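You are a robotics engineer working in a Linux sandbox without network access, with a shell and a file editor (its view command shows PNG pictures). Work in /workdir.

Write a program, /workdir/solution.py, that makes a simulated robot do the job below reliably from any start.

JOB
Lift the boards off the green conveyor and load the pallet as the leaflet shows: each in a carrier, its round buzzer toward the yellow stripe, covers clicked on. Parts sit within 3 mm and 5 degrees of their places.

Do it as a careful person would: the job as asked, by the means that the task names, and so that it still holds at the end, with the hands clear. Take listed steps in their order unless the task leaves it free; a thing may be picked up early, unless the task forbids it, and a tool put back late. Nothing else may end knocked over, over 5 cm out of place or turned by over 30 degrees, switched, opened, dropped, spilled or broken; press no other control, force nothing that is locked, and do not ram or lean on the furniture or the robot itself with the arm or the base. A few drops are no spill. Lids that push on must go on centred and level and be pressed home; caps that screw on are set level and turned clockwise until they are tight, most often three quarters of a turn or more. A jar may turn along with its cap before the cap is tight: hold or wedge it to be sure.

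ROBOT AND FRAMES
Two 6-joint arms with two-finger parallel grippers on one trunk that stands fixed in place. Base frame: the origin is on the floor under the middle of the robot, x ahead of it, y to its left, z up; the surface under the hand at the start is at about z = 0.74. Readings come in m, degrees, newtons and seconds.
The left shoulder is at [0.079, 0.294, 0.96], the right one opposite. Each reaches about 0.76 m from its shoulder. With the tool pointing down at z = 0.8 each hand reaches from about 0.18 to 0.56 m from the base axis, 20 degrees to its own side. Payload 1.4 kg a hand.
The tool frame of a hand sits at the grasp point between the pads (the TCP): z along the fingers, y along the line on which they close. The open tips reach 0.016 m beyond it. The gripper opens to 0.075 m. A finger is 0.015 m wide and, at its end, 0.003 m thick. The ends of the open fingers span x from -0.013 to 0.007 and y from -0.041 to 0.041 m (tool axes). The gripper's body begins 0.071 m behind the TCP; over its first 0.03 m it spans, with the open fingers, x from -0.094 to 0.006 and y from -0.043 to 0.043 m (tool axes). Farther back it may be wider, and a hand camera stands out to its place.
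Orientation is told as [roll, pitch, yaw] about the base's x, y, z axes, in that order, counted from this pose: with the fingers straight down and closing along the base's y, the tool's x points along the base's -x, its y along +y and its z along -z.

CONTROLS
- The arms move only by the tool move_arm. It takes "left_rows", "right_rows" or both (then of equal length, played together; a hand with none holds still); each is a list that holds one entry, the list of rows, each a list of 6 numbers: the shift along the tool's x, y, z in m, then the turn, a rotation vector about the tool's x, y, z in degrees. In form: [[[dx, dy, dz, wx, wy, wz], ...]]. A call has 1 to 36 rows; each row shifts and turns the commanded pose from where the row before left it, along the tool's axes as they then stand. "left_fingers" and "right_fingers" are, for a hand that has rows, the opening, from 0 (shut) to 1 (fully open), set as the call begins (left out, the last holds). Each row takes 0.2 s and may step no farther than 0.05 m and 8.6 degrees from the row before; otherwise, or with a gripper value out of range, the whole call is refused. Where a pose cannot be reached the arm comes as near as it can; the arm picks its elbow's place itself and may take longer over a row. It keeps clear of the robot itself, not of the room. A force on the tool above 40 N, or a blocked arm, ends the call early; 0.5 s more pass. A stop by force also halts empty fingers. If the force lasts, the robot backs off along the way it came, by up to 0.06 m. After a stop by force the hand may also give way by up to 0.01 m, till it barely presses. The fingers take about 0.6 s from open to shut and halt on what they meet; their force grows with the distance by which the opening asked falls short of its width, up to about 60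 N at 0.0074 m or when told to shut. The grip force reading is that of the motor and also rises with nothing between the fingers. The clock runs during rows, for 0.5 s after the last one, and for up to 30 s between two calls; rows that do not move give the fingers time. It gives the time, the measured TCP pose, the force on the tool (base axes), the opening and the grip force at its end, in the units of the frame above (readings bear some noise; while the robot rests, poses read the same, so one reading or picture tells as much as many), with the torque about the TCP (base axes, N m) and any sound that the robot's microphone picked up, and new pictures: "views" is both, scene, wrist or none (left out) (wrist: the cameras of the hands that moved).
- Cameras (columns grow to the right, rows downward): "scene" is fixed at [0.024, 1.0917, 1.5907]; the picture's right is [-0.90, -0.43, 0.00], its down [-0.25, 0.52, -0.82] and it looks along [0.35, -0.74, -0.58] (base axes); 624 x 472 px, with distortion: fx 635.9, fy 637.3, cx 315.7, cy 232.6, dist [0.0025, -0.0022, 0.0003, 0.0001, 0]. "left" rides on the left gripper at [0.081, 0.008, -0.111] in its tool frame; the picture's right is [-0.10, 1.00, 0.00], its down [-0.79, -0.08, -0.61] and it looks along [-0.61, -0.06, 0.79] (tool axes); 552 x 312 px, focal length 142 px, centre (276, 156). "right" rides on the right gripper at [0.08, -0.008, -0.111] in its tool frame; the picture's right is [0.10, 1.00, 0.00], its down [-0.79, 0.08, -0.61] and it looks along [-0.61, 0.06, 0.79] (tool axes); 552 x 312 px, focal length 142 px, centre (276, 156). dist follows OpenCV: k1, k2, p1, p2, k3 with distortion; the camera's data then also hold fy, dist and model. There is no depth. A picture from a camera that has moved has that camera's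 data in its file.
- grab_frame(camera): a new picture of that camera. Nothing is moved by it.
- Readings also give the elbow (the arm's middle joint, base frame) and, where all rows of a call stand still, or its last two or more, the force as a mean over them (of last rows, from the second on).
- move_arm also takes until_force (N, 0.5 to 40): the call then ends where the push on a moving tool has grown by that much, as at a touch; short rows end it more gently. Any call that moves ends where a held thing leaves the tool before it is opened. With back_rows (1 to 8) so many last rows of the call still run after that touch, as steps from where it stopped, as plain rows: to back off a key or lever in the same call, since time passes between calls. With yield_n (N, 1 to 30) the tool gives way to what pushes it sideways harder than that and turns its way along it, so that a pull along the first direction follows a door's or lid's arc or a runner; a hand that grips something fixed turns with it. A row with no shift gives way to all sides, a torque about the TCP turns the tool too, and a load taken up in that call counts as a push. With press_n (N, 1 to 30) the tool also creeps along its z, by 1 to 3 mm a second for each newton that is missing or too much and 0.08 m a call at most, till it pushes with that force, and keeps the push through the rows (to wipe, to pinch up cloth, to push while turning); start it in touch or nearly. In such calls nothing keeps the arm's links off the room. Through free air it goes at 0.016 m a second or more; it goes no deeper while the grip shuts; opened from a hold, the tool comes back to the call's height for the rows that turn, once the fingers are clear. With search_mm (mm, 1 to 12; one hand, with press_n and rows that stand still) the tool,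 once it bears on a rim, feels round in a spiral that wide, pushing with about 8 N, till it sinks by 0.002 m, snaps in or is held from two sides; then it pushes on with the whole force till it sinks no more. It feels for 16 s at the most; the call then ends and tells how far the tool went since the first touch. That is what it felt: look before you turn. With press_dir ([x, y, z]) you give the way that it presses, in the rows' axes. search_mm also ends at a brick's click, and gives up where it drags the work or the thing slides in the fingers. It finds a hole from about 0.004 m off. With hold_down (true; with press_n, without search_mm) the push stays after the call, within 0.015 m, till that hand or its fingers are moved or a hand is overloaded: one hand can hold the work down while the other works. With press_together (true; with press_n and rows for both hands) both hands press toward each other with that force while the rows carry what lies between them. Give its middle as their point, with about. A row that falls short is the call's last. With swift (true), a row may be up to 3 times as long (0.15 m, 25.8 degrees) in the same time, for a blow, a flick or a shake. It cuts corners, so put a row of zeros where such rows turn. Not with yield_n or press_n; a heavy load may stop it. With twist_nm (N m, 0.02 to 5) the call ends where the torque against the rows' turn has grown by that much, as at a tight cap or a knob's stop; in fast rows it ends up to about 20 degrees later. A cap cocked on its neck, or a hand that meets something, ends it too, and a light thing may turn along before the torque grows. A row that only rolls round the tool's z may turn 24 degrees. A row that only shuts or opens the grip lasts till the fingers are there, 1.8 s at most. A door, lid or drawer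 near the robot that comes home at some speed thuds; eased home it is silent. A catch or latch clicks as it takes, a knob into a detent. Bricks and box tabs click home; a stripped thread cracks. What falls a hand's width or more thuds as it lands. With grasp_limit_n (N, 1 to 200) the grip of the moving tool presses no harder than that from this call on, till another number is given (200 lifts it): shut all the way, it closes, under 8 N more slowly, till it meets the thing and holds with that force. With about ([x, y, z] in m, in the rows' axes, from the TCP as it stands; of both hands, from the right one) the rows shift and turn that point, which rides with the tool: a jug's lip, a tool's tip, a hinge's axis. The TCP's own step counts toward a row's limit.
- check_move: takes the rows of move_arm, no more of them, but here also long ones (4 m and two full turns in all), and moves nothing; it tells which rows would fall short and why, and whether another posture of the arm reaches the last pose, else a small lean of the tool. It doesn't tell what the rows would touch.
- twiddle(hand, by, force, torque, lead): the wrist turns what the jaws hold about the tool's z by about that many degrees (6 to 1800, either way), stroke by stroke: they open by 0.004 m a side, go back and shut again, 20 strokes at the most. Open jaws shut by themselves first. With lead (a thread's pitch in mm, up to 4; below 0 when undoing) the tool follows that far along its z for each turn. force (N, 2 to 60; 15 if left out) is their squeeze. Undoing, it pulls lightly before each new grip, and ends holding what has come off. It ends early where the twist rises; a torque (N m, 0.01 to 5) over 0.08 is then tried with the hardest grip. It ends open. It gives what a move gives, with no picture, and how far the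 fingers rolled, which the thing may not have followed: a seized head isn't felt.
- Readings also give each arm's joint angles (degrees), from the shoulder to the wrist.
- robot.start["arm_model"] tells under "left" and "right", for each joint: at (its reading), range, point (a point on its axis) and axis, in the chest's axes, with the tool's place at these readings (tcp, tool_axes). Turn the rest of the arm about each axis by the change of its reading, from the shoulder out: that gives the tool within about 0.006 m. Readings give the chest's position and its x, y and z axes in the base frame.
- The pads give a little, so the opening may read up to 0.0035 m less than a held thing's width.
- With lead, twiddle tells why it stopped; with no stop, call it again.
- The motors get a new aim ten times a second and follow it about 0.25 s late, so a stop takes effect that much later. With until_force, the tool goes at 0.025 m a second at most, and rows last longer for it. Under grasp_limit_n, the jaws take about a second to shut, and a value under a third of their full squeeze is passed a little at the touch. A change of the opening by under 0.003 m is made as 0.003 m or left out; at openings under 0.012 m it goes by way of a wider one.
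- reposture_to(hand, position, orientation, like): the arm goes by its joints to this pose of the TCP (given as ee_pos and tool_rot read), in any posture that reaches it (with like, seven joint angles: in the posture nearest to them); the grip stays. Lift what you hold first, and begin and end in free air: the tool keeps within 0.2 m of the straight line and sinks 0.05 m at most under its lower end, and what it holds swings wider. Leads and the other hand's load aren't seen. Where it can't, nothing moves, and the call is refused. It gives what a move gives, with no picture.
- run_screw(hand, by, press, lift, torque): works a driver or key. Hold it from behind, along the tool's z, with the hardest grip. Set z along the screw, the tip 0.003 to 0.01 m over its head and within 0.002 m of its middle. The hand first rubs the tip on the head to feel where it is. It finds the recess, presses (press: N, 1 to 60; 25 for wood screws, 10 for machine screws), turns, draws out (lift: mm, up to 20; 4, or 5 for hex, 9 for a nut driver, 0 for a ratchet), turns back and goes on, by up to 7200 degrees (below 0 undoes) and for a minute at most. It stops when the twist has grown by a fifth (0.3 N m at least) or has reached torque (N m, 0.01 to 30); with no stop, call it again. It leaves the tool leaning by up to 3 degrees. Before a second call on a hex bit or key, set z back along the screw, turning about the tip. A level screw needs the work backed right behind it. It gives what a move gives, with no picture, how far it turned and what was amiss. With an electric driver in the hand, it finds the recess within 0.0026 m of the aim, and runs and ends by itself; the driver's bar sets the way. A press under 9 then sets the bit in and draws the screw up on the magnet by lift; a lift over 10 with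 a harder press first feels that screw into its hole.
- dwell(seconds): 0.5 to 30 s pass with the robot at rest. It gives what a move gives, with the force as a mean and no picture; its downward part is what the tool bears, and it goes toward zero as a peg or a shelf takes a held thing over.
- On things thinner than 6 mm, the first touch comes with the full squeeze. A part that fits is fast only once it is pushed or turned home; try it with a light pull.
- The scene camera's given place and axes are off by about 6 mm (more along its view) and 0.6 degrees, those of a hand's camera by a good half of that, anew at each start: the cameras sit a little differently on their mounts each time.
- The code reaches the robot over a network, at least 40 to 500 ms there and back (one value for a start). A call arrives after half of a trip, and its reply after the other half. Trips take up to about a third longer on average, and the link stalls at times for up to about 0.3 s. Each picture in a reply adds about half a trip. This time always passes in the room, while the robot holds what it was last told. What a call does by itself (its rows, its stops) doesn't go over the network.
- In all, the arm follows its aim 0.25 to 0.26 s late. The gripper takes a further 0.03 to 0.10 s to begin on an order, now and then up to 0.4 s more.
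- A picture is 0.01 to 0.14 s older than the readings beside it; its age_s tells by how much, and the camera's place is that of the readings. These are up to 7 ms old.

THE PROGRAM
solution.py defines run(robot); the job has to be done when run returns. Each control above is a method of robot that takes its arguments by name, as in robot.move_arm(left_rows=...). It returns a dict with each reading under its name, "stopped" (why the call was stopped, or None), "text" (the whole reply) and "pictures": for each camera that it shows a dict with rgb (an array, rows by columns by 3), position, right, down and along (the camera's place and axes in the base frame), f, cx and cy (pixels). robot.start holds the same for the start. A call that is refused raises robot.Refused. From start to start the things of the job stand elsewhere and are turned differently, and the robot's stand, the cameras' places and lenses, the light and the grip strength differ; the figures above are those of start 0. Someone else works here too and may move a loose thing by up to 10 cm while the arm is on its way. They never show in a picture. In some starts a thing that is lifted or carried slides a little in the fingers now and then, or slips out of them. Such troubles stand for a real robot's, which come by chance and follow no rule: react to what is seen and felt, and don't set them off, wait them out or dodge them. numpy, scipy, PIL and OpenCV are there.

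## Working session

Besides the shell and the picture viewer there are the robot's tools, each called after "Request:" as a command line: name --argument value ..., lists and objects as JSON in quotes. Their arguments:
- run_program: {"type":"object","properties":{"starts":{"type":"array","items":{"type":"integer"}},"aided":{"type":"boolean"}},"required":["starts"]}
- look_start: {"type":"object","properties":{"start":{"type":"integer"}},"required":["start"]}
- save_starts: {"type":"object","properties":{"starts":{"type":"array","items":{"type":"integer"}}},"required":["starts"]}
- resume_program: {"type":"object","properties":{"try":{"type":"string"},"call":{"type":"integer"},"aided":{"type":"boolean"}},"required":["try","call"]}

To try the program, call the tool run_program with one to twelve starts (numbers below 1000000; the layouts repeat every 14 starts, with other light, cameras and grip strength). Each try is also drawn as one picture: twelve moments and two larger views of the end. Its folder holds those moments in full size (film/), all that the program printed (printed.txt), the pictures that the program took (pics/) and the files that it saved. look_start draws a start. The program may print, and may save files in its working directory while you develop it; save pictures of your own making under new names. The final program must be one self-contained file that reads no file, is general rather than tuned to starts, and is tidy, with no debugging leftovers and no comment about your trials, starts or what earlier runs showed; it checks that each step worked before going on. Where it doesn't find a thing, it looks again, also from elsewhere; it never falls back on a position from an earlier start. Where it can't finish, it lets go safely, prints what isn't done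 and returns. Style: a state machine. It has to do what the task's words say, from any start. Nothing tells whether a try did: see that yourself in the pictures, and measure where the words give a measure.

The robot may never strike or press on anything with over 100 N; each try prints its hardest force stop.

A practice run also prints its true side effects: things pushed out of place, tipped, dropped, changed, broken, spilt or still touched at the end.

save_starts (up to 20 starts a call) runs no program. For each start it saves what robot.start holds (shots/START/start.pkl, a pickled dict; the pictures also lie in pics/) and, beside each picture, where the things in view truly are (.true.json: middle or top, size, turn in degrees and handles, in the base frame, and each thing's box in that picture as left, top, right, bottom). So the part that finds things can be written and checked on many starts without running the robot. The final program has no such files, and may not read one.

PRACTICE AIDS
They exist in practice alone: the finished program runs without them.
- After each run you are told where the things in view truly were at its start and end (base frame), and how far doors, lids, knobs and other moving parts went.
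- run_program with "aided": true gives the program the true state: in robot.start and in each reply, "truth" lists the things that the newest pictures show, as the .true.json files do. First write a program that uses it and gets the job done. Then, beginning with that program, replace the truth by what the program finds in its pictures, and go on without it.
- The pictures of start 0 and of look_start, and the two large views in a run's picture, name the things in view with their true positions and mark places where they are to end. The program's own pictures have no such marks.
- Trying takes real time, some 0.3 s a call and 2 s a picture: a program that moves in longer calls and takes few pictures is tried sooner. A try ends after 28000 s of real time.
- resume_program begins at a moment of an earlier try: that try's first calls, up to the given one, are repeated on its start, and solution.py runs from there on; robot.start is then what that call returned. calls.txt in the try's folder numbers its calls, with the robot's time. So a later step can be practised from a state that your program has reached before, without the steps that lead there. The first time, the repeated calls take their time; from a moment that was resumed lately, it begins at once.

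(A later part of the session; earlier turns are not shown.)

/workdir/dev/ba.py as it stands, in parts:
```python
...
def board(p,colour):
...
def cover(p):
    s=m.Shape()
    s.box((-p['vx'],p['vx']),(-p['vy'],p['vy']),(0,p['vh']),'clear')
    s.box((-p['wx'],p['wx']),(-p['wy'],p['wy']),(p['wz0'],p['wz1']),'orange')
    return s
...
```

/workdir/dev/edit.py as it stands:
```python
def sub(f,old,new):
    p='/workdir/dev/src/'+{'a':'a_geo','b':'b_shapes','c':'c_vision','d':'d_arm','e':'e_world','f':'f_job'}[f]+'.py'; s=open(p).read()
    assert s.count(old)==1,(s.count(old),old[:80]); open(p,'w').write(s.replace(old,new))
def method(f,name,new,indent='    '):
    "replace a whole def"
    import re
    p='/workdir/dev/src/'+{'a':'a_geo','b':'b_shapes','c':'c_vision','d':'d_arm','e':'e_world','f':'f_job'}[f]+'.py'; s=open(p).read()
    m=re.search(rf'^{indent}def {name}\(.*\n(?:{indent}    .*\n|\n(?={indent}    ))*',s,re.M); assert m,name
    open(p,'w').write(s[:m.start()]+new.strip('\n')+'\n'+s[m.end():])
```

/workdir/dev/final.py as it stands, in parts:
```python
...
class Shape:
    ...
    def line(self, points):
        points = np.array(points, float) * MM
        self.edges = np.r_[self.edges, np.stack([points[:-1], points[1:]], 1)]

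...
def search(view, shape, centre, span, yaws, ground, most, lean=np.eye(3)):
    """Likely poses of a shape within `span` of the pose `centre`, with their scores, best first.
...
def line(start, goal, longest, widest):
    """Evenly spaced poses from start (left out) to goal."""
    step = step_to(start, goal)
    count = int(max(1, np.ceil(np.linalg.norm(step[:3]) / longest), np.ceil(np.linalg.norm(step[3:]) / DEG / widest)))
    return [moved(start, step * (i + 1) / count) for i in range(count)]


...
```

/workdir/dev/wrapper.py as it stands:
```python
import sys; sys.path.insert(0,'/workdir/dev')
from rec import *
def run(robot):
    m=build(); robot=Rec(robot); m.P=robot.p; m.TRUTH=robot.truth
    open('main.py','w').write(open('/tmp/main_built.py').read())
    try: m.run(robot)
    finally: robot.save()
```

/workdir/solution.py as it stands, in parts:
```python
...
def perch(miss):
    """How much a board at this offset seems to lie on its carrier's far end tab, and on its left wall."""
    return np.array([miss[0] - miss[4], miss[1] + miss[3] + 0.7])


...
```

View /workdir/runs/038_start202/film.png

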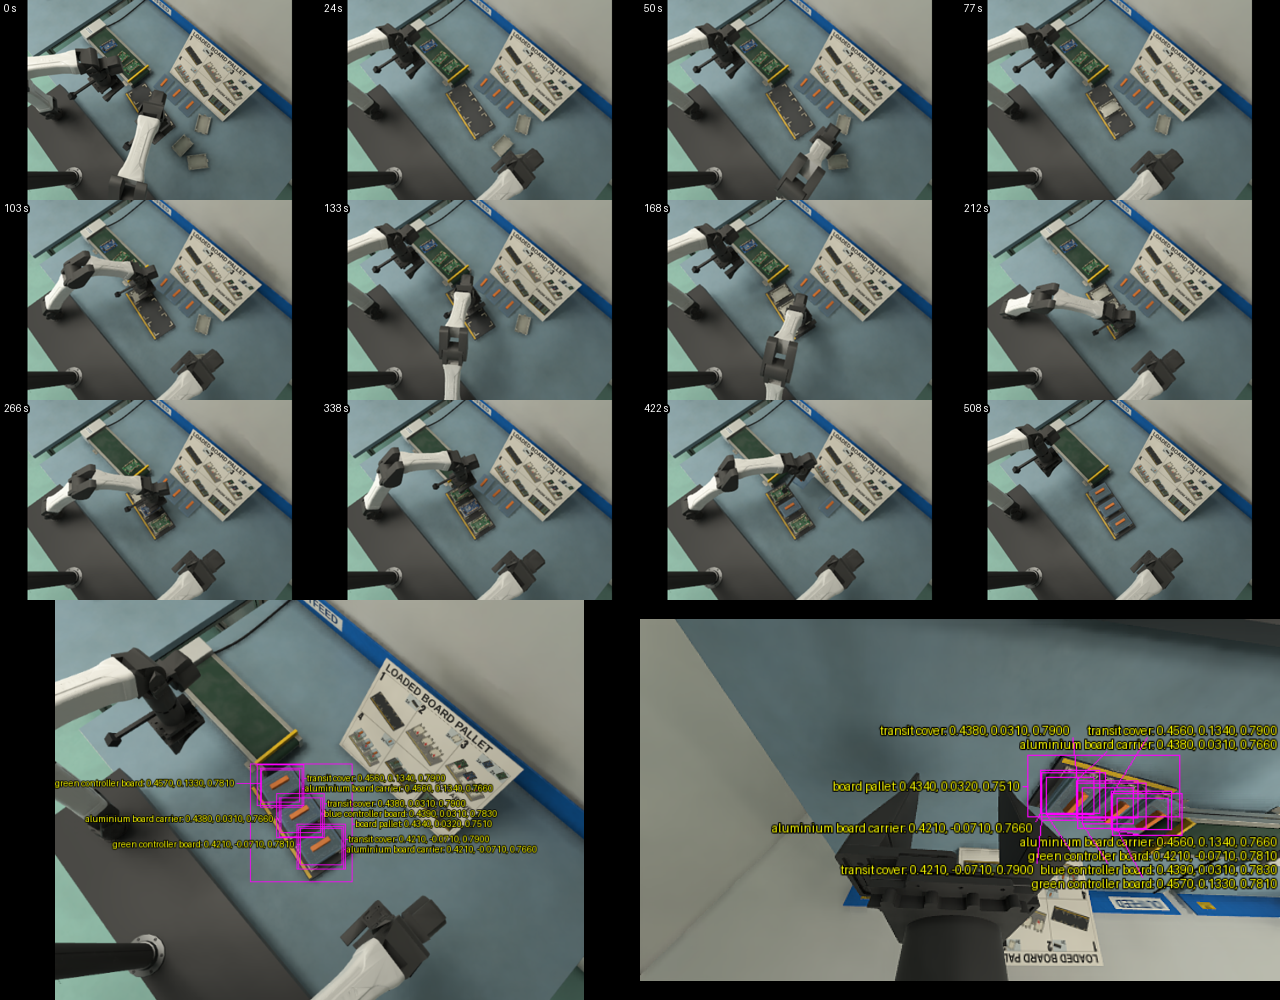

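```bash
cd /workdir; cat dev/pics.py; cat dev/replay.py; cat dev/rec.py; sed -n 1,200p dev/src/e_world.py
```

```text
# pics.py run box scale cols call... : montage of a try's pictures by call number
import glob,json,cv2,numpy as np,os,sys
d='/workdir/runs/'+sys.argv[1]; box=list(map(int,sys.argv[2].split(','))); S=float(sys.argv[3]); cols=int(sys.argv[4])
fs=sorted([f for f in glob.glob(d+'/pics/*.png') if not os.path.basename(f).startswith('000')],key=lambda f:int(os.path.basename(f).split('_')[0]))
g=[int(l.split()[0]) for l in open(d+'/calls.txt') if 'grab_frame' in l]; by=dict(zip(g,fs))
want=[]
for a in sys.argv[5:]:
    if '-' in a: lo,hi=map(int,a.split('-')); want+=[c for c in g if lo<=c<=hi]
    else: want.append(min(g,key=lambda c:abs(c-int(a))))
ims=[]
for c in want:
    im=cv2.imread(by[c])[box[1]:box[3],box[0]:box[2]]; im=(255*(im/255.)**.8).astype(np.uint8); im=cv2.resize(im,None,fx=S,fy=S,interpolation=cv2.INTER_CUBIC)
    cv2.putText(im,f'{c} {by[c].split("_")[-1][0]}',(4,16),0,.55,(0,255,255),2); ims.append(im)
H,W=ims[0].shape[:2]; M=np.zeros((H*((len(ims)+cols-1)//cols),W*cols,3),np.uint8)
for k,i in enumerate(ims): M[k//cols*H:k//cols*H+H,k%cols*W:k%cols*W+W]=i
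cv2.imwrite('/tmp/a.png',M)
from rec import *
import types,sys,os
class End(BaseException): pass
class Dummy:
    Refused=Exception; start=None
    def __getattr__(s,n): raise End()
def replay(run,upto=None,current=False,quiet=True):
    "re-run a logged try offline; gives the module, the job, and all fits"
    if current: m=build()
    else:
        m=types.ModuleType('main'); sys.modules['main']=m; exec(compile(open(f'/workdir/runs/{run}/main.py').read(),'main','exec'),m.__dict__)
    cwd=os.getcwd(); os.chdir('/tmp'); rec=Rec(Dummy(),(run,upto or 99999)); os.chdir(cwd)
    m.P=(lambda *a:None) if quiet else (lambda *a:print(f'[{len(rec.log)-1}]',*a)); m.TRUTH=rec.truth; fits=[]; fit=m.fit
    def f(view,shape,T,sig,others=(),reaches=m.WIDE,ground='table'):
        T2,q=fit(view,shape,T,sig,others,reaches,ground)
        name=next((k for k,v in m.SHAPES.items() if v is shape),'hand' if shape is view.hand[0] else 'pallet')
        fits.append(dict(call=len(rec.log)-1,view=view,camera=view.camera,shape=shape,name=name,T0=T,T=T2,q=q,others=list(others),ground=ground,by=sys._getframe(1).f_code.co_name,side=job.arm.side,mount=job.arm.mount,truth=things(rec.log[-1][2])))
        return T2,q
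    m.fit=f; job=m.Job(rec)
    try: job.run()
    except End: pass
    m.fit=fit
    return m,job,fits
import pickle, sys, numpy as np
from dbg import *
class Rec:
    def __init__(s,robot,replay=None):
        s.old=pickle.load(open(f'/workdir/runs/{replay[0]}/log.pkl','rb'))[:replay[1]+1] if replay else []
        s.r=robot; s.start=s.old[0][2] if replay else robot.start; s.Refused=robot.Refused; s.log=[('start',{},dict(s.start))]; s.f=open('dev.txt','w')
    def __getattr__(s,n):
        def f(**k):
            if len(s.log)<len(s.old):
                n0,k0,r=s.old[len(s.log)]; assert n0==n,(len(s.log),n0,n)
                for key in k0:
                    if key.endswith('rows') and key!='back_rows' and (np.shape(k0[key])!=np.shape(k.get(key)) or not np.allclose(k0[key],k[key],atol=1e-4)): print('REPLAY DIFFERS',len(s.log),file=s.f)
            else: r=getattr(s.r,n)(**k)
            s.log.append((n,k,dict(r)))
            extra=[l for l in r['text'].split('\n') if not l.startswith(('left','right','chest','time_s','stops so'))]
            if n!='grab_frame' and (extra or r['stopped']): s.p('   reply','STOP' if r['stopped'] else '',' ; '.join(extra)[:300])
            return r
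        return f
    def p(s,*a):
        if len(s.log)>=len(s.old): print(f'[{len(s.log)-1}]',*a,file=s.f,flush=True)
    def truth(s,name,near):
        for n,k,r in s.log[::-1]:
            c=[t for t in things(r) if name.replace('board','controller') in t['name']]
            if c:
                t=min(c,key=lambda t:np.hypot(*(np.array(t['centre'][:2])-near[:2,3]))); return t['centre'],t['yaw']+90,t['tilt'],t['foot_top_z']
    def save(s): pickle.dump(s.log,open('log.pkl','wb'))
def hook(m,rec):
    import os; os.makedirs('fits',exist_ok=True); fit=m.fit; cnt=[0]
    def f(view,shape,T,sig,others=(),*a,**k):
        T2,q=fit(view,shape,T,sig,others,*a,**k); cnt[0]+=1
        cv2.imwrite(f'fits/{len(rec.log)-1:03d}_{cnt[0]:03d}_q{q*100:.0f}.png',draw(m,view,[(shape,T2)],others,4,pad=20)[...,::-1])
        return T2,q
    m.fit=f
def inject(m,rec,seed,kinds=('carrier','board','cover'),p=.5,lo=.15):
    "practice only: let some parts fall on their way"
    rng=np.random.default_rng(seed); bring=m.Job.bring; done=set()
    def f(job,goal,higher=0):
        part,arm=job.part,job.arm; key=str(part)
        if key in done or part.kind.name not in kinds: return bring(job,goal,higher)
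        done.add(key)
        if rng.random()>p: return bring(job,goal,higher)
        T=arm.tool@job.held; u=rng.uniform(lo,1.0)
        mid=m.moved(m.levelled(T,goal[2,3]),m.step_to(m.levelled(T,goal[2,3]),goal)*u)
        if not bring(job,mid): return False
        rec.p('injected',round(u,2))
        arm.fingers((part.kind.width+7)*m.MM,2); arm.fingers(0,5)
        return False
    m.Job.bring=f
# ---------------------------------------------------------------- the parts

@dataclass(frozen=True)
class Kind:
    """How a kind of part is handled. Lengths are in mm."""
    name: str
    top: float          # its height
    tips: tuple         # x and z of the fingertips on it
    width: float        # the fingers' opening when they hold it
    openings: tuple     # their opening to take it, and to let it go
    squeeze: float      # N
    carry: float        # the height of its foot over the table on its way
    seat: float         # the height of its foot in its slot
    rim: float          # how far over its seat it meets what it fits into
    entry: float        # the x at which it is seen when it goes in there most easily
    play: float         # how far off that it may be
    low: float          # how near over its seat it has to come before it is pressed or let go


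CARRIER = Kind("carrier", 26, (-15, 13), 67.6, (75, 75), 30, 55, 13, 9.2, 0.3, 1.8, 3.5)
BOARD = Kind("board", 12.9, (-5, 9), 52.8, (63, 59), 25, 105, 34.4, 3.2, -0.2, 1.8, 4.7)
COVER = Kind("cover", 35.7, (0, 25.5), 13, (36, 30), 200, 85, 31.85, 7.2, -1, 1.1, 4.4)
SHAPES = {"carrier": carrier_shape(), "cover": cover_shape(),
          "green board": board_shape("green"), "blue board": board_shape("blue")}
PALLET = pallet_shape()
TIP = np.array([0.5, 0, 15.8]) * MM
ASKEW = units(12, 12, 8, 6, 6, 8)
LEANS = [euler(roll, pitch, 0) for roll, pitch in [(0, 0), *18 * np.array(CORNERS)]] \
    + [euler(*angle * np.array(axis)) for angle in (-26, -12, 12, 26) for axis in ((1, 0, 0), (0, 1, 0))]
GOOD = 1.0


class Part:
    """One step of the leaflet: a part and the slot (1 left, 0 middle, -1 right) that it goes to."""

    def __init__(self, kind, slot, name=None):
        self.kind, self.slot, self.name = kind, slot, name or kind.name
        self.shape = SHAPES[self.name]
        self.turns = (0, 180) if kind is BOARD else (0,)    # the ways round that it can be told apart
        self.pose = None        # where it lies loose, in the base frame
        self.level = True       # whether it lies flat on the table or the belt
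        self.home = None        # where it last lay flat
        self.place = None       # where it is on the pallet, once it is loaded
        self.neighbours = []    # where others like it lay when it was found
        self.surveys = 0        # how often the table was searched for it
        self.hunts = 0          # how often it was sought near its last place
        self.tries = 0          # how often it was looked for or reached for
        self.misses = 0         # how often it failed to sit right
        self.clicked = False

    def __str__(self):
        return f"{self.name} for the {('middle', 'left', 'right')[self.slot]} slot"


def grip(x, z, tilt):
    """The tool's pose in a part's frame with the middle of the fingertips' ends at (x, 0, z) mm."""
    axes = euler(0, -tilt, 0) @ DOWN
    return pose(np.array([x, 0, z]) * MM - axes @ TIP, axes)


def ground_under(T):
    return "belt" if T[2, 3] > BELT_Z - 5 * MM else "table"


def aside(miss):
    """How far off sideways the corners of a part are, in mm, at this offset."""
    return max(abs(miss[0]) + 0.6 * abs(miss[5]), abs(miss[1]) + 0.85 * abs(miss[5]))


def perch(miss):
    """How much a board at this offset seems to lie on its carrier's far end tab, and on its left wall."""
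    return np.array([miss[0] - miss[4], miss[1] + miss[3] + 0.7])


def judge(view, shape, start, sigmas, others, ground, reaches=WIDE):
    """Fit a shape; gives its pose in the camera and a quality, which is over GOOD if the picture shows it there."""
    others, ground = [view.hand, *others], "belt" if ground == "belt" else "table"
    seen, share = fit(view, shape, start, sigmas, others, reaches, ground)
    like = likeness(view, (shape, seen), others, ground)
    P('      judge', round(share, 2), round(like, 2), offset(np.eye(4), view.camera @ seen)) #DBG
    return seen, share + like if share > 0.35 and like > 0.5 else min(share + like, GOOD)


def spot(view, shape, centre, span, yaws, sigmas, ground, others=(), most=3, turns=(0,)):
    """Poses in the camera, with their quality, at which the picture shows a shape near `centre`."""
    found = []
    for start, score in search(view, shape, centre, span, yaws, ground, most):
        if distance(start, centre) > 0.03:
            closer = search(view, shape, start, 0.025, yaw_of(start) + np.array([-8, -4, 0, 4, 8]), ground, 1)
            start, score = closer[0] if closer else (start, 0)
        if score > 0.3:
            start = inverse(view.camera) @ start
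            tried = [judge(view, shape, start @ shift(0, 0, 0, turn), sigmas(start), others, ground) for turn in turns]
            found.append(max(tried, key=lambda item: item[1]))
    return [item for item in found if item[1] > GOOD]


def apart(view, part, A, B):
    """How far apart the tops of two parts of a kind are, across the line of sight."""
    a, b = (apply(inverse(view.camera) @ T, [0, 0, 0.7 * part.kind.top * MM]) for T in (A, B))
    return np.linalg.norm(np.cross(a, b)) / np.linalg.norm(a)


def hunt(view, part, others, known):
    """Poses, with their quality, at which a part may have come to rest near its last place, at any height and lean.

    `known` are the poses of others like it.
    """
    shape, top = part.shape, shift(0, 0, 0.7 * part.kind.top)

    def plausible(T):
        alone = all(apart(view, part, T, other) > 0.02 for other in known)
        return alone and (part.kind is not COVER or shows_handle(view, T))

    def sunk(seen):
        return max(TABLE_Z - apply(view.camera @ seen, shape.corners)[:, 2].min(), 0)

    def rate(start, nearer=0):
        """Fit from a start that is drawn toward the camera by a share of the way, and more if it is in the table."""
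        ray = (start @ top)[:3, 3]
        start = pose(-ray * nearer) @ start
        start = pose(ray * sunk(start) / min(view.camera[2, :3] @ ray, -0.02)) @ start
        seen, quality = judge(view, shape, start, ASKEW, others, ground_under(view.camera @ start))
        return seen, (quality - 0.015 * max(sunk(seen) / MM - 5, 0)) * plausible(view.camera @ seen)

    starts, yaws = [], yaw_of(part.pose) + np.arange(-90, 90, 10)
    for height in (0, 20, 40, 60) if part.kind is BOARD else (0, 20, 40):
        ground = "belt" if height > 50 else "plate" if height and others else "table"
        for level, _ in search(view, shape, levelled(part.pose, TABLE_Z + height * MM), 0.12, yaws, ground, 4):
            if all(apart(view, part, level, T) > 0.025 for T in known):
                for lean in LEANS:
                    starts += search(view, shape, level, 0.025, yaw_of(level) + np.arange(-24, 25, 8), ground, 1, lean)
    starts = [T for T, _ in sorted(starts, key=lambda item: 2 * distance(item[0], part.pose) - item[1]) if plausible(T)]
    found, random = [], np.random.default_rng(0)
    while starts and len(found) < 2:
        tried = [rate(inverse(view.camera) @ T) for T in [T for T in starts if apart(view, part, T, starts[0]) < 0.03][:14]]
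        starts = [T for T in starts if apart(view, part, T, starts[0]) >= 0.03]
        for i in range(45):
            # Hop about the three best fits, to other leans and depths.
            tried.sort(key=lambda item: -item[1])
            T = moved(tried[i % 3][0] @ top, random.normal(0, units(0, 0, 0, 10, 10, 5))) @ inverse(top)
            tried.append(rate(T, random.normal(0, 0.05)))
        best = max(tried, key=lambda item: item[1])
        found.append(max([best, *(rate(best[0] @ shift(0, 0, 0, turn)) for turn in part.turns)], key=lambda item: item[1]))
    return [(view.camera @ seen, quality) for seen, quality in found if quality > GOOD and colour_fits(view, part, seen)]


def colour_fits(view, part, seen):
    """Whether a board that was seen is more like this part than like a board of the other colour."""
    likes = {name: likeness(view, (shape, seen), [view.hand], ground_under(view.camera @ seen))
             for name, shape in SHAPES.items() if name.endswith(part.kind.name)}
    P('      colour', likes) #DBG
    return max(likes, key=likes.get) == part.name


def tones_along(view, T, y, z, length):
    """The tones that the picture shows along a line in a part's frame (mm), where the hand doesn't hide it."""
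    line_points = np.array([[(x, y, z) for x in np.linspace(-length / 2, length / 2, 23)]]) * MM
    pixels = view.project(apply(inverse(view.camera) @ T, line_points))
    return tones(view.colours(pixels))[view.inside(pixels) & (cast(view, [view.hand], pixels)[1] == 0)]


def at_stop_bar(view, T):
    """Whether the belt's yellow stop bar leaves no room for a finger to the right of a board."""
    yellow = tones_along(view, T, -43, 0, 88)[:, 0] > 1.5
    P('      bar', len(yellow), yellow.sum()) #DBG
    return yellow.sum() > 0.4 * len(yellow)


def shows_handle(view, T):
    """Whether the picture is orange where a cover at this pose has its handle."""
    warmth, green, _ = tones_along(view, T, 0, 30, 44).T
    return ((warmth > 1.75) & (green < 0.36 * warmth)).sum() > 0.4 * len(warmth)
```

```bash
cd /workdir; sed -n 150,235p runs/038_start202/calls.txt | cut -c1-150; ls runs/038_start202/pics | head -5
```

```text
150 241.6 s grab_frame
151 244.6 s move_arm
152 244.7 s grab_frame
153 246.7 s move_arm
154 246.8 s grab_frame
155 249.4 s move_arm
156 249.6 s grab_frame
157 251.2 s move_arm
158 254.6 s move_arm
159 257.1 s move_arm
160 257.2 s grab_frame
161 259.2 s move_arm
162 259.3 s grab_frame
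163 261.5 s move_arm
164 261.6 s grab_frame
165 264.0 s move_arm
166 266.4 s move_arm
167 269.5 s move_arm
168 272.5 s move_arm
169 272.6 s grab_frame
170 274.4 s move_arm
171 277.7 s move_arm
172 280.1 s move_arm
173 280.2 s grab_frame
174 284.5 s move_arm
175 284.6 s grab_frame
176 287.2 s move_arm
177 287.3 s grab_frame
178 289.7 s move_arm
179 289.8 s grab_frame
180 291.9 s move_arm
181 294.2 s move_arm
182 296.2 s move_arm
183 298.6 s move_arm
184 298.7 s grab_frame
185 301.8 s move_arm
186 301.9 s grab_frame
187 304.5 s move_arm
188 304.6 s grab_frame
189 307.3 s move_arm
190 307.4 s grab_frame
191 309.3 s move_arm
192 312.7 s move_arm
193 315.1 s move_arm
194 315.2 s grab_frame
195 317.2 s move_arm
196 317.3 s grab_frame
197 319.7 s move_arm
198 319.8 s grab_frame
199 322.1 s move_arm
200 324.3 s move_arm
201 327.3 s move_arm
202 330.3 s move_arm
203 330.4 s grab_frame
204 332.3 s move_arm
205 335.9 s move_arm
206 338.4 s move_arm
207 338.5 s grab_frame
208 341.6 s move_arm
209 341.7 s grab_frame
210 346.1 s move_arm
211 346.9 s reposture_to
212 351.4 s move_arm
213 351.5 s grab_frame
214 353.6 s move_arm
215 353.8 s grab_frame
216 355.0 s move_arm
217 355.1 s grab_frame
218 357.4 s move_arm
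219 359.4 s move_arm
220 362.1 s move_arm
221 364.5 s move_arm
222 364.6 s grab_frame
223 367.1 s move_arm
224 367.2 s grab_frame
225 369.5 s move_arm
226 369.6 s grab_frame
227 371.6 s move_arm
228 371.7 s grab_frame
229 374.0 s move_arm
230 374.1 s grab_frame
231 376.7 s move_arm
232 376.8 s grab_frame
233 378.9 s move_arm
234 379.0 s grab_frame
235 381.3 s move_arm
000_left.json
000_left.png
000_right.json
000_right.png
000_scene.json
```

```bash
cd /workdir; for d in runs/029* runs/030* runs/031* runs/037*; do grep -H "CHECKED.*board" $d/dev.txt | sed 's/  */ /g; s/ for the//; s/ slot//; s/\[ /[/g; s/runs.//; s/.dev.txt//' ; done > /tmp/checks.txt; wc -l /tmp/checks.txt; grep -v "0\.781\]" /tmp/checks.txt | cut -c1-190; cat dev/src/b_shapes.py | sed -n 60,144p
```

```text
139 /tmp/checks.txt
029_start36:[131] CHECKED green board right [-1.32 -0.48 1.44 -0.41 2.01 -0.06] 1.47 [] ([0.405, -0.08, 0.783], -15.0, 2, [0.775, 0.791])
029_start38:[161] CHECKED green board left [-1.7 -1.11 0.8 -0.51 1.6 -0.13] 1.42 [] ([0.406, 0.138, 0.783], 10.0, 2, [0.775, 0.791])
029_start39:[182] CHECKED green board left [-1.98 -1.05 0.83 -0.62 1.62 -0.02] 1.45 [] ([0.439, 0.136, 0.783], -5.0, 2, [0.775, 0.791])
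029_start40:[116] CHECKED green board right [1.24 -0.12 1.12 -0.33 -1.83 0.23] 1.34 [] ([0.42, -0.122, 0.783], -9.0, 2, [0.775, 0.791])
029_start40:[185] CHECKED green board left [-2.8 -2.02 -0.55 0.15 1.31 0.33] 1.23 [] ([0.447, 0.082, 0.783], -9.0, 2, [0.775, 0.791])
030_start32:[113] CHECKED green board right [-0.07 -0.83 0.5 -0.32 1.58 -0.19] 1.3 [] ([0.41, -0.121, 0.783], -3.0, 2, [0.775, 0.791])
030_start45:[156] CHECKED green board left [-2.11 -0.85 0.95 -0.57 2.13 0.05] 1.38 [] ([0.401, 0.103, 0.783], 5.0, 2, [0.775, 0.791])
030_start46:[137] CHECKED green board right [4.16 -1.18 2.07 -0.04 -2.14 -0.16] 1.39 [] ([0.415, -0.122, 0.783], -3.0, 2, [0.775, 0.791])
030_start47:[167] CHECKED green board left [-0.95 -0.43 -0.16 -0.19 1.4 0.21] 1.43 [] ([0.461, 0.086, 0.783], 1.0, 2, [0.775, 0.791])
030_start49:[171] CHECKED green board right [1.08 -1.18 1.78 -0.39 -1.39 -0.33] 1.42 [] ([0.405, -0.087, 0.783], -12.0, 2, [0.775, 0.791])
030_start49:[209] CHECKED blue board middle [-1.58 0.83 0.61 -0.32 1.61 0.02] 1.52 [] ([0.426, 0.016, 0.783], -13.0, 2, [0.775, 0.791])
030_start49:[247] CHECKED green board left [-2.15 0.78 0.48 -1.04 1.58 -0.08] 1.55 [] ([0.448, 0.118, 0.783], -12.0, 2, [0.775, 0.791])
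031_start22:[175] CHECKED green board left [-1.77 -0.68 -0.15 -0.39 1.56 0.15] 1.42 [] ([0.459, 0.12, 0.783], -15.0, 2, [0.775, 0.791])
031_start45:[161] CHECKED green board left [2.11 -2.7 1.23 -2.06 -0.79 -0.36] 1.31 [] ([0.405, 0.101, 0.784], 4.0, 3, [0.775, 0.793])
037_start108:[149] CHECKED green board right [-0.1 -0.57 1.03 -2.46 -0.08 -1.75] 1.36 [] ([0.445, -0.066, 0.783], 9.0, 3, [0.775, 0.791])
037_start108:[166] CHECKED green board right [1.07 -1.06 -0.95 -1.4 0.26 -1.74] 1.44 [] ([0.445, -0.065, 0.783], 8.0, 3, [0.775, 0.791])
037_start47:[161] CHECKED blue board middle [-0.71 -1.02 0.55 -0.41 1.56 -0.11] 1.37 [] ([0.465, -0.018, 0.783], 1.0, 2, [0.775, 0.791])
        self.prism(*[[(x + radius * np.cos(a), y + radius * np.sin(a), h) for a in angles] for h in z], paint, "top")


def joined(items, traced):
    """One shape from several (shape, pose) items, with the edges of the `traced` shapes."""
    whole = Shape()
    for shape, T in items:
        whole.solids += [(planes @ inverse(T), apply(T, corners), *looks) for planes, corners, *looks in shape.solids]
        if shape in traced:
            whole.edges = np.r_[whole.edges, apply(T, shape.edges)]
    return whole


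CORNERS = ((-1, -1), (-1, 1), (1, -1), (1, 1))
SLOT_X, SLOT_PITCH = 4.25, 104.55


def pallet_shape():
    shape = Shape()
    shape.box((-67.8, 67.5), (-160, 160), (3.6, 13), "plate")
    shape.box((-66.3, -56.8), (-156.2, 156.2), (12, 13.45), "yellow", "top")
    profile = [(0, 13), (0, 19), (1.95, 22.15), (5.25, 22.15), (5.25, 13)]
    for y0 in (-SLOT_PITCH, 0, SLOT_PITCH):
        for a, b in CORNERS:
            shape.prism(*[[(SLOT_X + a * x, y0 + b * (34.95 + u), z) for u, z in profile] for x in (34, 56.35)], "guide")
            shape.prism(*[[(SLOT_X + a * (51.1 + u), y0 + b * y, z) for u, z in profile] for y in (17.9, 35.15)], "guide")
    return shape


def carrier_shape():
    shape = Shape()
    x, inner, outer, floor, top = 50, 32.55, 34.05, 2.25, 25.9
    shape.box((-x, x), (-inner, inner), (0, floor), "metal", None)
    for b in (-1, 1):
        shape.box((-x, x), (b * inner, b * outer), (0, top), "metal", "top")
        shape.box((b * 48.65, b * 50.35), (-6.55, 6.55), (floor, 24.8), "metal")
        shape.line([(-x, b * outer, top), (-x, b * outer, 0), (x, b * outer, 0), (x, b * outer, top)])
        shape.line([(b * x, -inner, top), (b * x, -inner, floor), (b * x, inner, floor), (b * x, inner, top)])
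        shape.line([(b * x, -inner, 0), (b * x, inner, 0)])
    for a, b in CORNERS:
        shape.rod(a * 42.3, b * 27.45, (floor, 22.55), 4.35, "metal")
    return shape


def board_shape(colour):
    shape = Shape()
    face = 3.1
    shape.box((-47, 47), (-30.95, 30.95), (1.9, face), colour)
    for a, b in CORNERS:
        shape.rod(a * 43.9, b * 27.75, (2, 3.2), 2.95, "white", 8)
        shape.rod(a * 43.9, b * 27.75, (2, 3.3), 1.6, "black", 5)
    shape.rod(-37.15, -12.2, (face, 12.9), 6.55, "black")
    for x, y, top in (((-33.3, 38.4), (-28.35, -21.65), 11.75), ((-36.1, 38), (20.2, 27.2), 12.4),
                      ((-43.1, -37.15), (-0.95, 6.85), 12.75), ((37.7, 44.05), (-5.7, 15), 12.1)):
        shape.box(x, y, (face, top), "plug")
    shape.box((-9, 3), (-6.9, 5.1), (face, 5), "black", None)
    shape.box((-8, 1.9), (-5.6, 4.05), (4, 5.05), "white", "top")
    for x, y, a, b in ((10.85, -8.95, 2.3, 2.3), (13.4, 5.05, 2.3, 2.3), (22.3, -5.5, 4.8, 2)):
        shape.box((x - a, x + a), (y - b, y + b), (face, 4.5), "black", "top")
    return shape


def cover_shape():
    shape = Shape()
    shape.box((-53, 53), (-36.8, 36.8), (0, 20.6), "clear")
    shape.box((-26.95, 26.95), (-6.65, 6.65), (21.7, 35.7), "orange")
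    return shape


def hand_shape(opening):
    """The gripper in the tool's frame, with the outlines of its fingers as edges."""
    shape = Shape()
    shape.box((-94, 8), (-70, 70), (-125, -64), "finger", None)
    pad = [(-42, 0.4, -40), (-18.2, 0.4, 1.4), (-5.1, 0.4, 15.8), (6.1, 0.4, 15.8)]
    back = [(6.1, 2.85, 15.8), (6.65, 7.5, -12), (6.7, 23.2, -49.9)]
    root = [(6.7, 0.4, -66), (6.7, 27, -66), (-57, 0.4, -66), (6.65, 0.4, -12)]
    for side in (-1, 1):
        def placed(points):
            return [(x, side * (opening / MM / 2 + y), z) for x, y, z in points]
        shape.line(placed(pad + back))
        shape.solid(placed(pad + back[:2] + root[3:]), "finger")
        shape.solid(placed(pad[:1] + back[1:] + root), "finger")
    return shape
```

```bash
cd /workdir; for b in 029 030 031 032 037 038; do n=$(ls -d runs/${b}_* | wc -l); k=$(cat runs/${b}_*/printed.txt | grep -c "board.*doesn't sit"); c=$(cat runs/${b}_*/printed.txt | grep -c "cover.*doesn't sit"); s=$(cat runs/${b}_*/printed.txt | grep -c "slipped"); echo $b $n boards $k covers $c slips $s; done; cat dev/build.py; python3 - <<'EOF'
import re,numpy as np
for l in open('/tmp/checks.txt'):
    m=re.search(r'(\w+) \[([^\]]*)\] [\d.]+ \[.*?\] \(\[[^,]*,[^,]*, ([\d.]+)\]',l)
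    v=np.array(m[2].split(),float); p=np.array([v[0]-v[4],v[1]+v[3]+.7])
    if m[3]=='0.781' and (np.abs(p)>(1.0,1.4)).any(): print(l[:60].split(' CHECKED')[0],m[1],p.round(1))
EOF
```

```text
029 12 boards 9 covers 0 slips 1
030 11 boards 11 covers 0 slips 6
031 8 boards 6 covers 0 slips 1
032 12 boards 12 covers 2 slips 5
037 5 boards 4 covers 1 slips 5
038 12 boards 18 covers 2 slips 5
import glob,re
src=''.join(open(f).read() for f in sorted(glob.glob('/workdir/dev/src/*.py')))
out=''.join(l for l in src.splitlines(True) if '#DBG' not in l)
open('/workdir/dev/final.py','w').write(out); compile(out,'final','exec'); print(len(out.splitlines()),'lines')
029_start30:[191] middle [-1.1 -0.1]
029_start31:[109] right [ 1. -1.]
029_start33:[163] left [-1.2 -0.7]
029_start34:[153] middle [-1.2 -0.4]
029_start34:[175] left [-2.  -0.7]
029_start35:[136] right [-1.  -0.2]
029_start36:[145] right [2.8 1. ]
029_start36:[158] right [ 1.  -0.3]
029_start36:[182] middle [-1.1 -0.7]
029_start37:[165] left [-1.4 -1.2]
029_start37:[178] left [-1.3 -0.7]
029_start39:[156] middle [-1.1 -0.5]
029_start39:[195] left [ 1.4 -1.1]
029_start40:[132] right [-1.2  0. ]
029_start41:[154] middle [-1.  -0.8]
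029_start41:[179] left [-1.  -2.1]
030_start30:[193] left [ 0.6 -2.2]
030_start32:[149] middle [-1.2 -1.3]
030_start42:[181] left [-2.  -0.7]
030_start42:[194] left [-1.6 -1.8]
030_start43:[157] middle [-0.6 -1.4]
030_start43:[186] left [ 0.7 -1.7]
030_start44:[156] right [ 1.7 -0.9]
030_start44:[227] left [-1.5  1.1]
030_start44:[240] left [0.9 1.5]
030_start45:[169] left [ 1.8 -0.5]
030_start46:[157] right [1.8 0.1]
030_start47:[189] left [ 2.3 -1.6]
030_start49:[185] right [-0.3 -1.9]
030_start49:[222] middle [ 0.7 -1.6]
030_start49:[260] left [ 1.3 -1. ]
031_start20:[134] right [-1.4 -1.2]
031_start20:[148] right [-2.6 -0.2]
031_start20:[172] middle [-1.2 -1.2]
031_start26:[156] middle [-1.5 -0.4]
031_start26:[170] middle [-1.4 -1.8]
031_start36:[141] right [-1.   0.7]
031_start36:[166] middle [-0.7 -1.4]
031_start36:[187] left [-2.4 -1.4]
031_start39:[158] middle [-1.8 -0.6]
031_start45:[174] left [-1.2  0.4]
037_start108:[218] left [-0.5 -1.5]
037_start22:[218] left [-1.3  0.1]
037_start33:[265] left [ 1.5 -0.2]
037_start33:[278] left [-1.1 -0.9]
037_start47:[176] middle [ 1.2 -1.4]
```

```bash
cd /workdir; cat > /tmp/pl.py <<'EOF'
import re,numpy as np,cv2
R=[]
for l in open('/tmp/checks.txt'):
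    m=re.search(r'(\w+) \[([^\]]*)\] [\d.]+ \[.*?\] \(\[[^,]*,[^,]*, ([\d.]+)\]',l)
    v=np.array(m[2].split(),float); R.append((v,m[3]!='0.781'))
im=np.full((600,1200,3),255,np.uint8)
for o,(a,b) in ((0,(0,4)),(600,(1,3))):
    for k in range(-4,5):
        cv2.line(im,(o+300+k*60,0),(o+300+k*60,600),(200,)*3 if k else (0,)*3); cv2.line(im,(o,300+k*60),(o+600,300+k*60),(200,)*3 if k else (0,)*3)
    for v,bad in R: cv2.circle(im,(int(o+300+v[a]*60),int(300-v[b]*60)),4,(0,0,255) if bad else (0,140,0),-1)
cv2.imwrite('/tmp/a.png',im)
G=np.array([v for v,b in R if not b]); print(G.mean(0).round(2),G.std(0).round(2)); print(np.corrcoef(G.T).round(2))
EOF
python3 /tmp/pl.py
```

```text
[-0.07 -0.84 -0.67 -0.37  0.14 -0.12] [0.8  0.57 0.72 0.45 0.35 0.21]
[[ 1.    0.   -0.23  0.1  -0.25  0.02]
 [ 0.    1.   -0.13  0.11 -0.09  0.12]
 [-0.23 -0.13  1.   -0.3   0.58 -0.07]
 [ 0.1   0.11 -0.3   1.   -0.23  0.34]
 [-0.25 -0.09  0.58 -0.23  1.    0.07]
 [ 0.02  0.12 -0.07  0.34  0.07  1.  ]]
```

View /tmp/a.png

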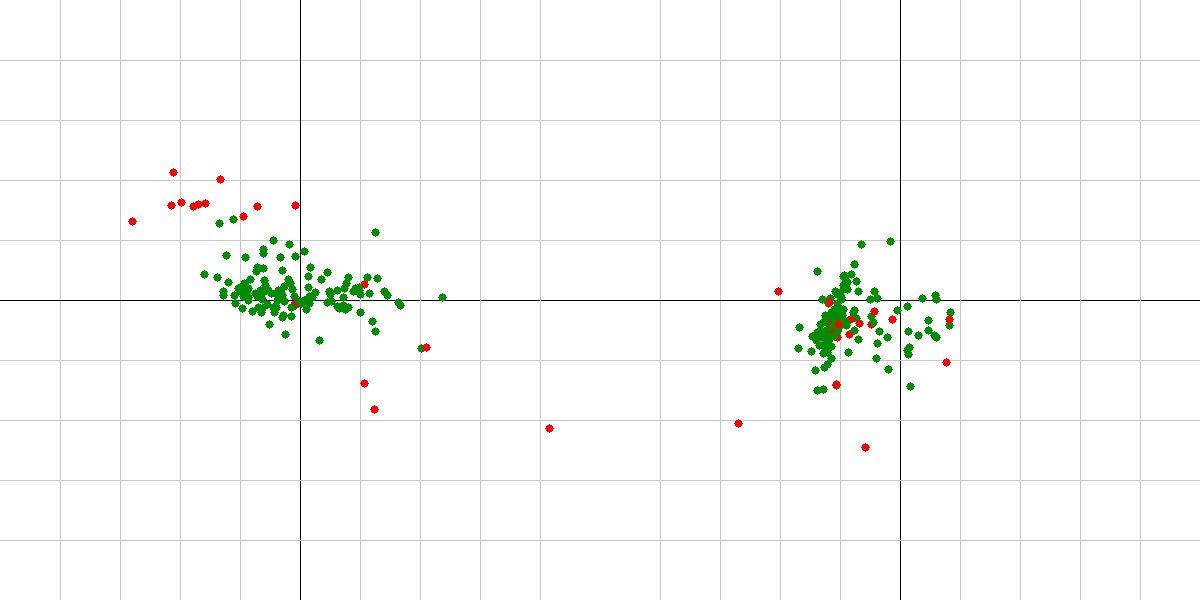

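```bash
cd /workdir; python3 - <<'EOF'
import sys; sys.path.insert(0,'dev')
from edit import sub
sub('e',"return np.array([miss[0] - miss[4], miss[1] + miss[3] + 0.7])","return np.array([0.35 * miss[0] - miss[4] + 0.15, 0.35 * miss[1] + miss[3] + 0.6])")
sub('f',"""perched = (np.abs(perch(miss)) > ((2.7, 3) if part.misses else (1.3, 1.8))).any()""","""perched = (np.abs([*perch(miss), miss[5]]) > np.array([1.1, 1.4, 1.2]) + 0.15 * part.misses).any()""")
EOF
cp dev/wrapper.py solution.py; awk '{print $1,$2,$4}' runs/038_start212/calls.txt | tail -150 | awk '$3!="move_arm" && $3!="grab_frame"'; python3 dev/pics.py 038_start212 150,60,410,260 1.2 6 235-300
```

```text
211 403.6 reposture_to
320 634.0 reposture_to
```

View /tmp/a.png

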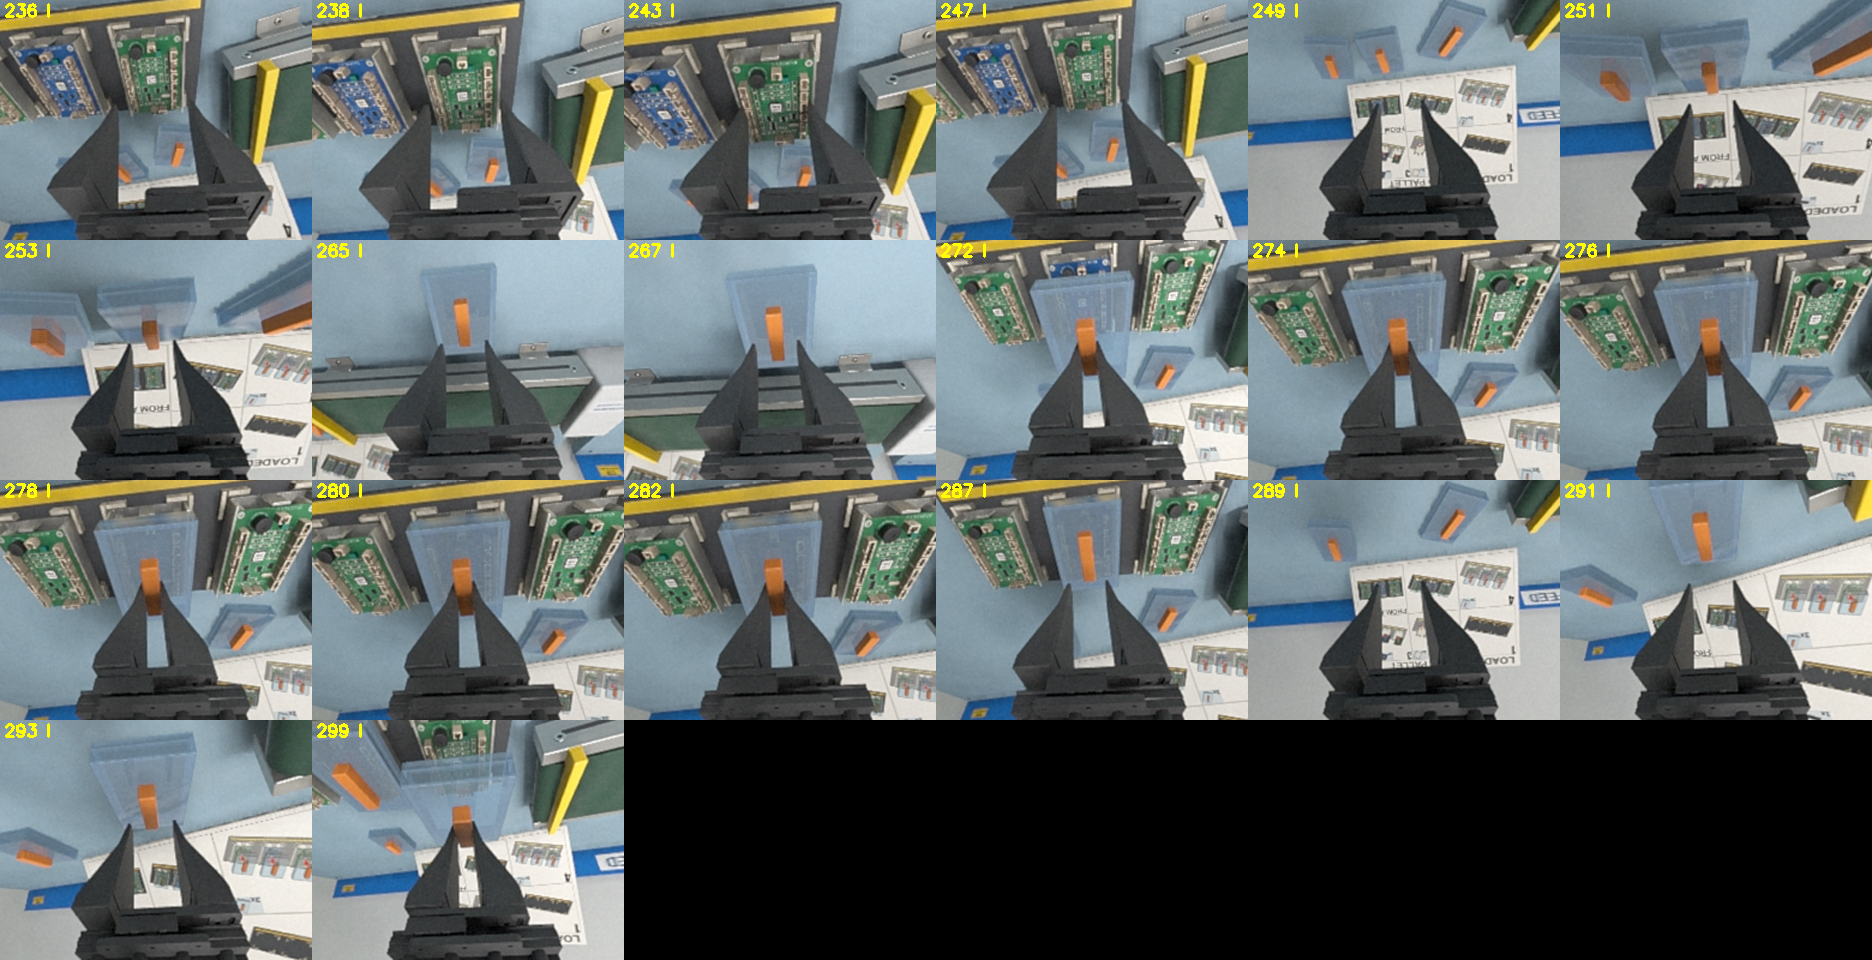

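```bash
cd /workdir; awk '{print $1,$2,$4}' runs/038_start210/calls.txt | awk '$3!="move_arm" && $3!="grab_frame"'; python3 dev/pics.py 038_start210 170,40,390,220 1.05 8 305-414
```

```text
2 3.1 reposture_to
13 23.2 reposture_to
94 157.4 reposture_to
152 256.2 reposture_to
199 342.9 reposture_to
224 386.7 reposture_to
255 439.5 reposture_to
291 497.6 reposture_to
```

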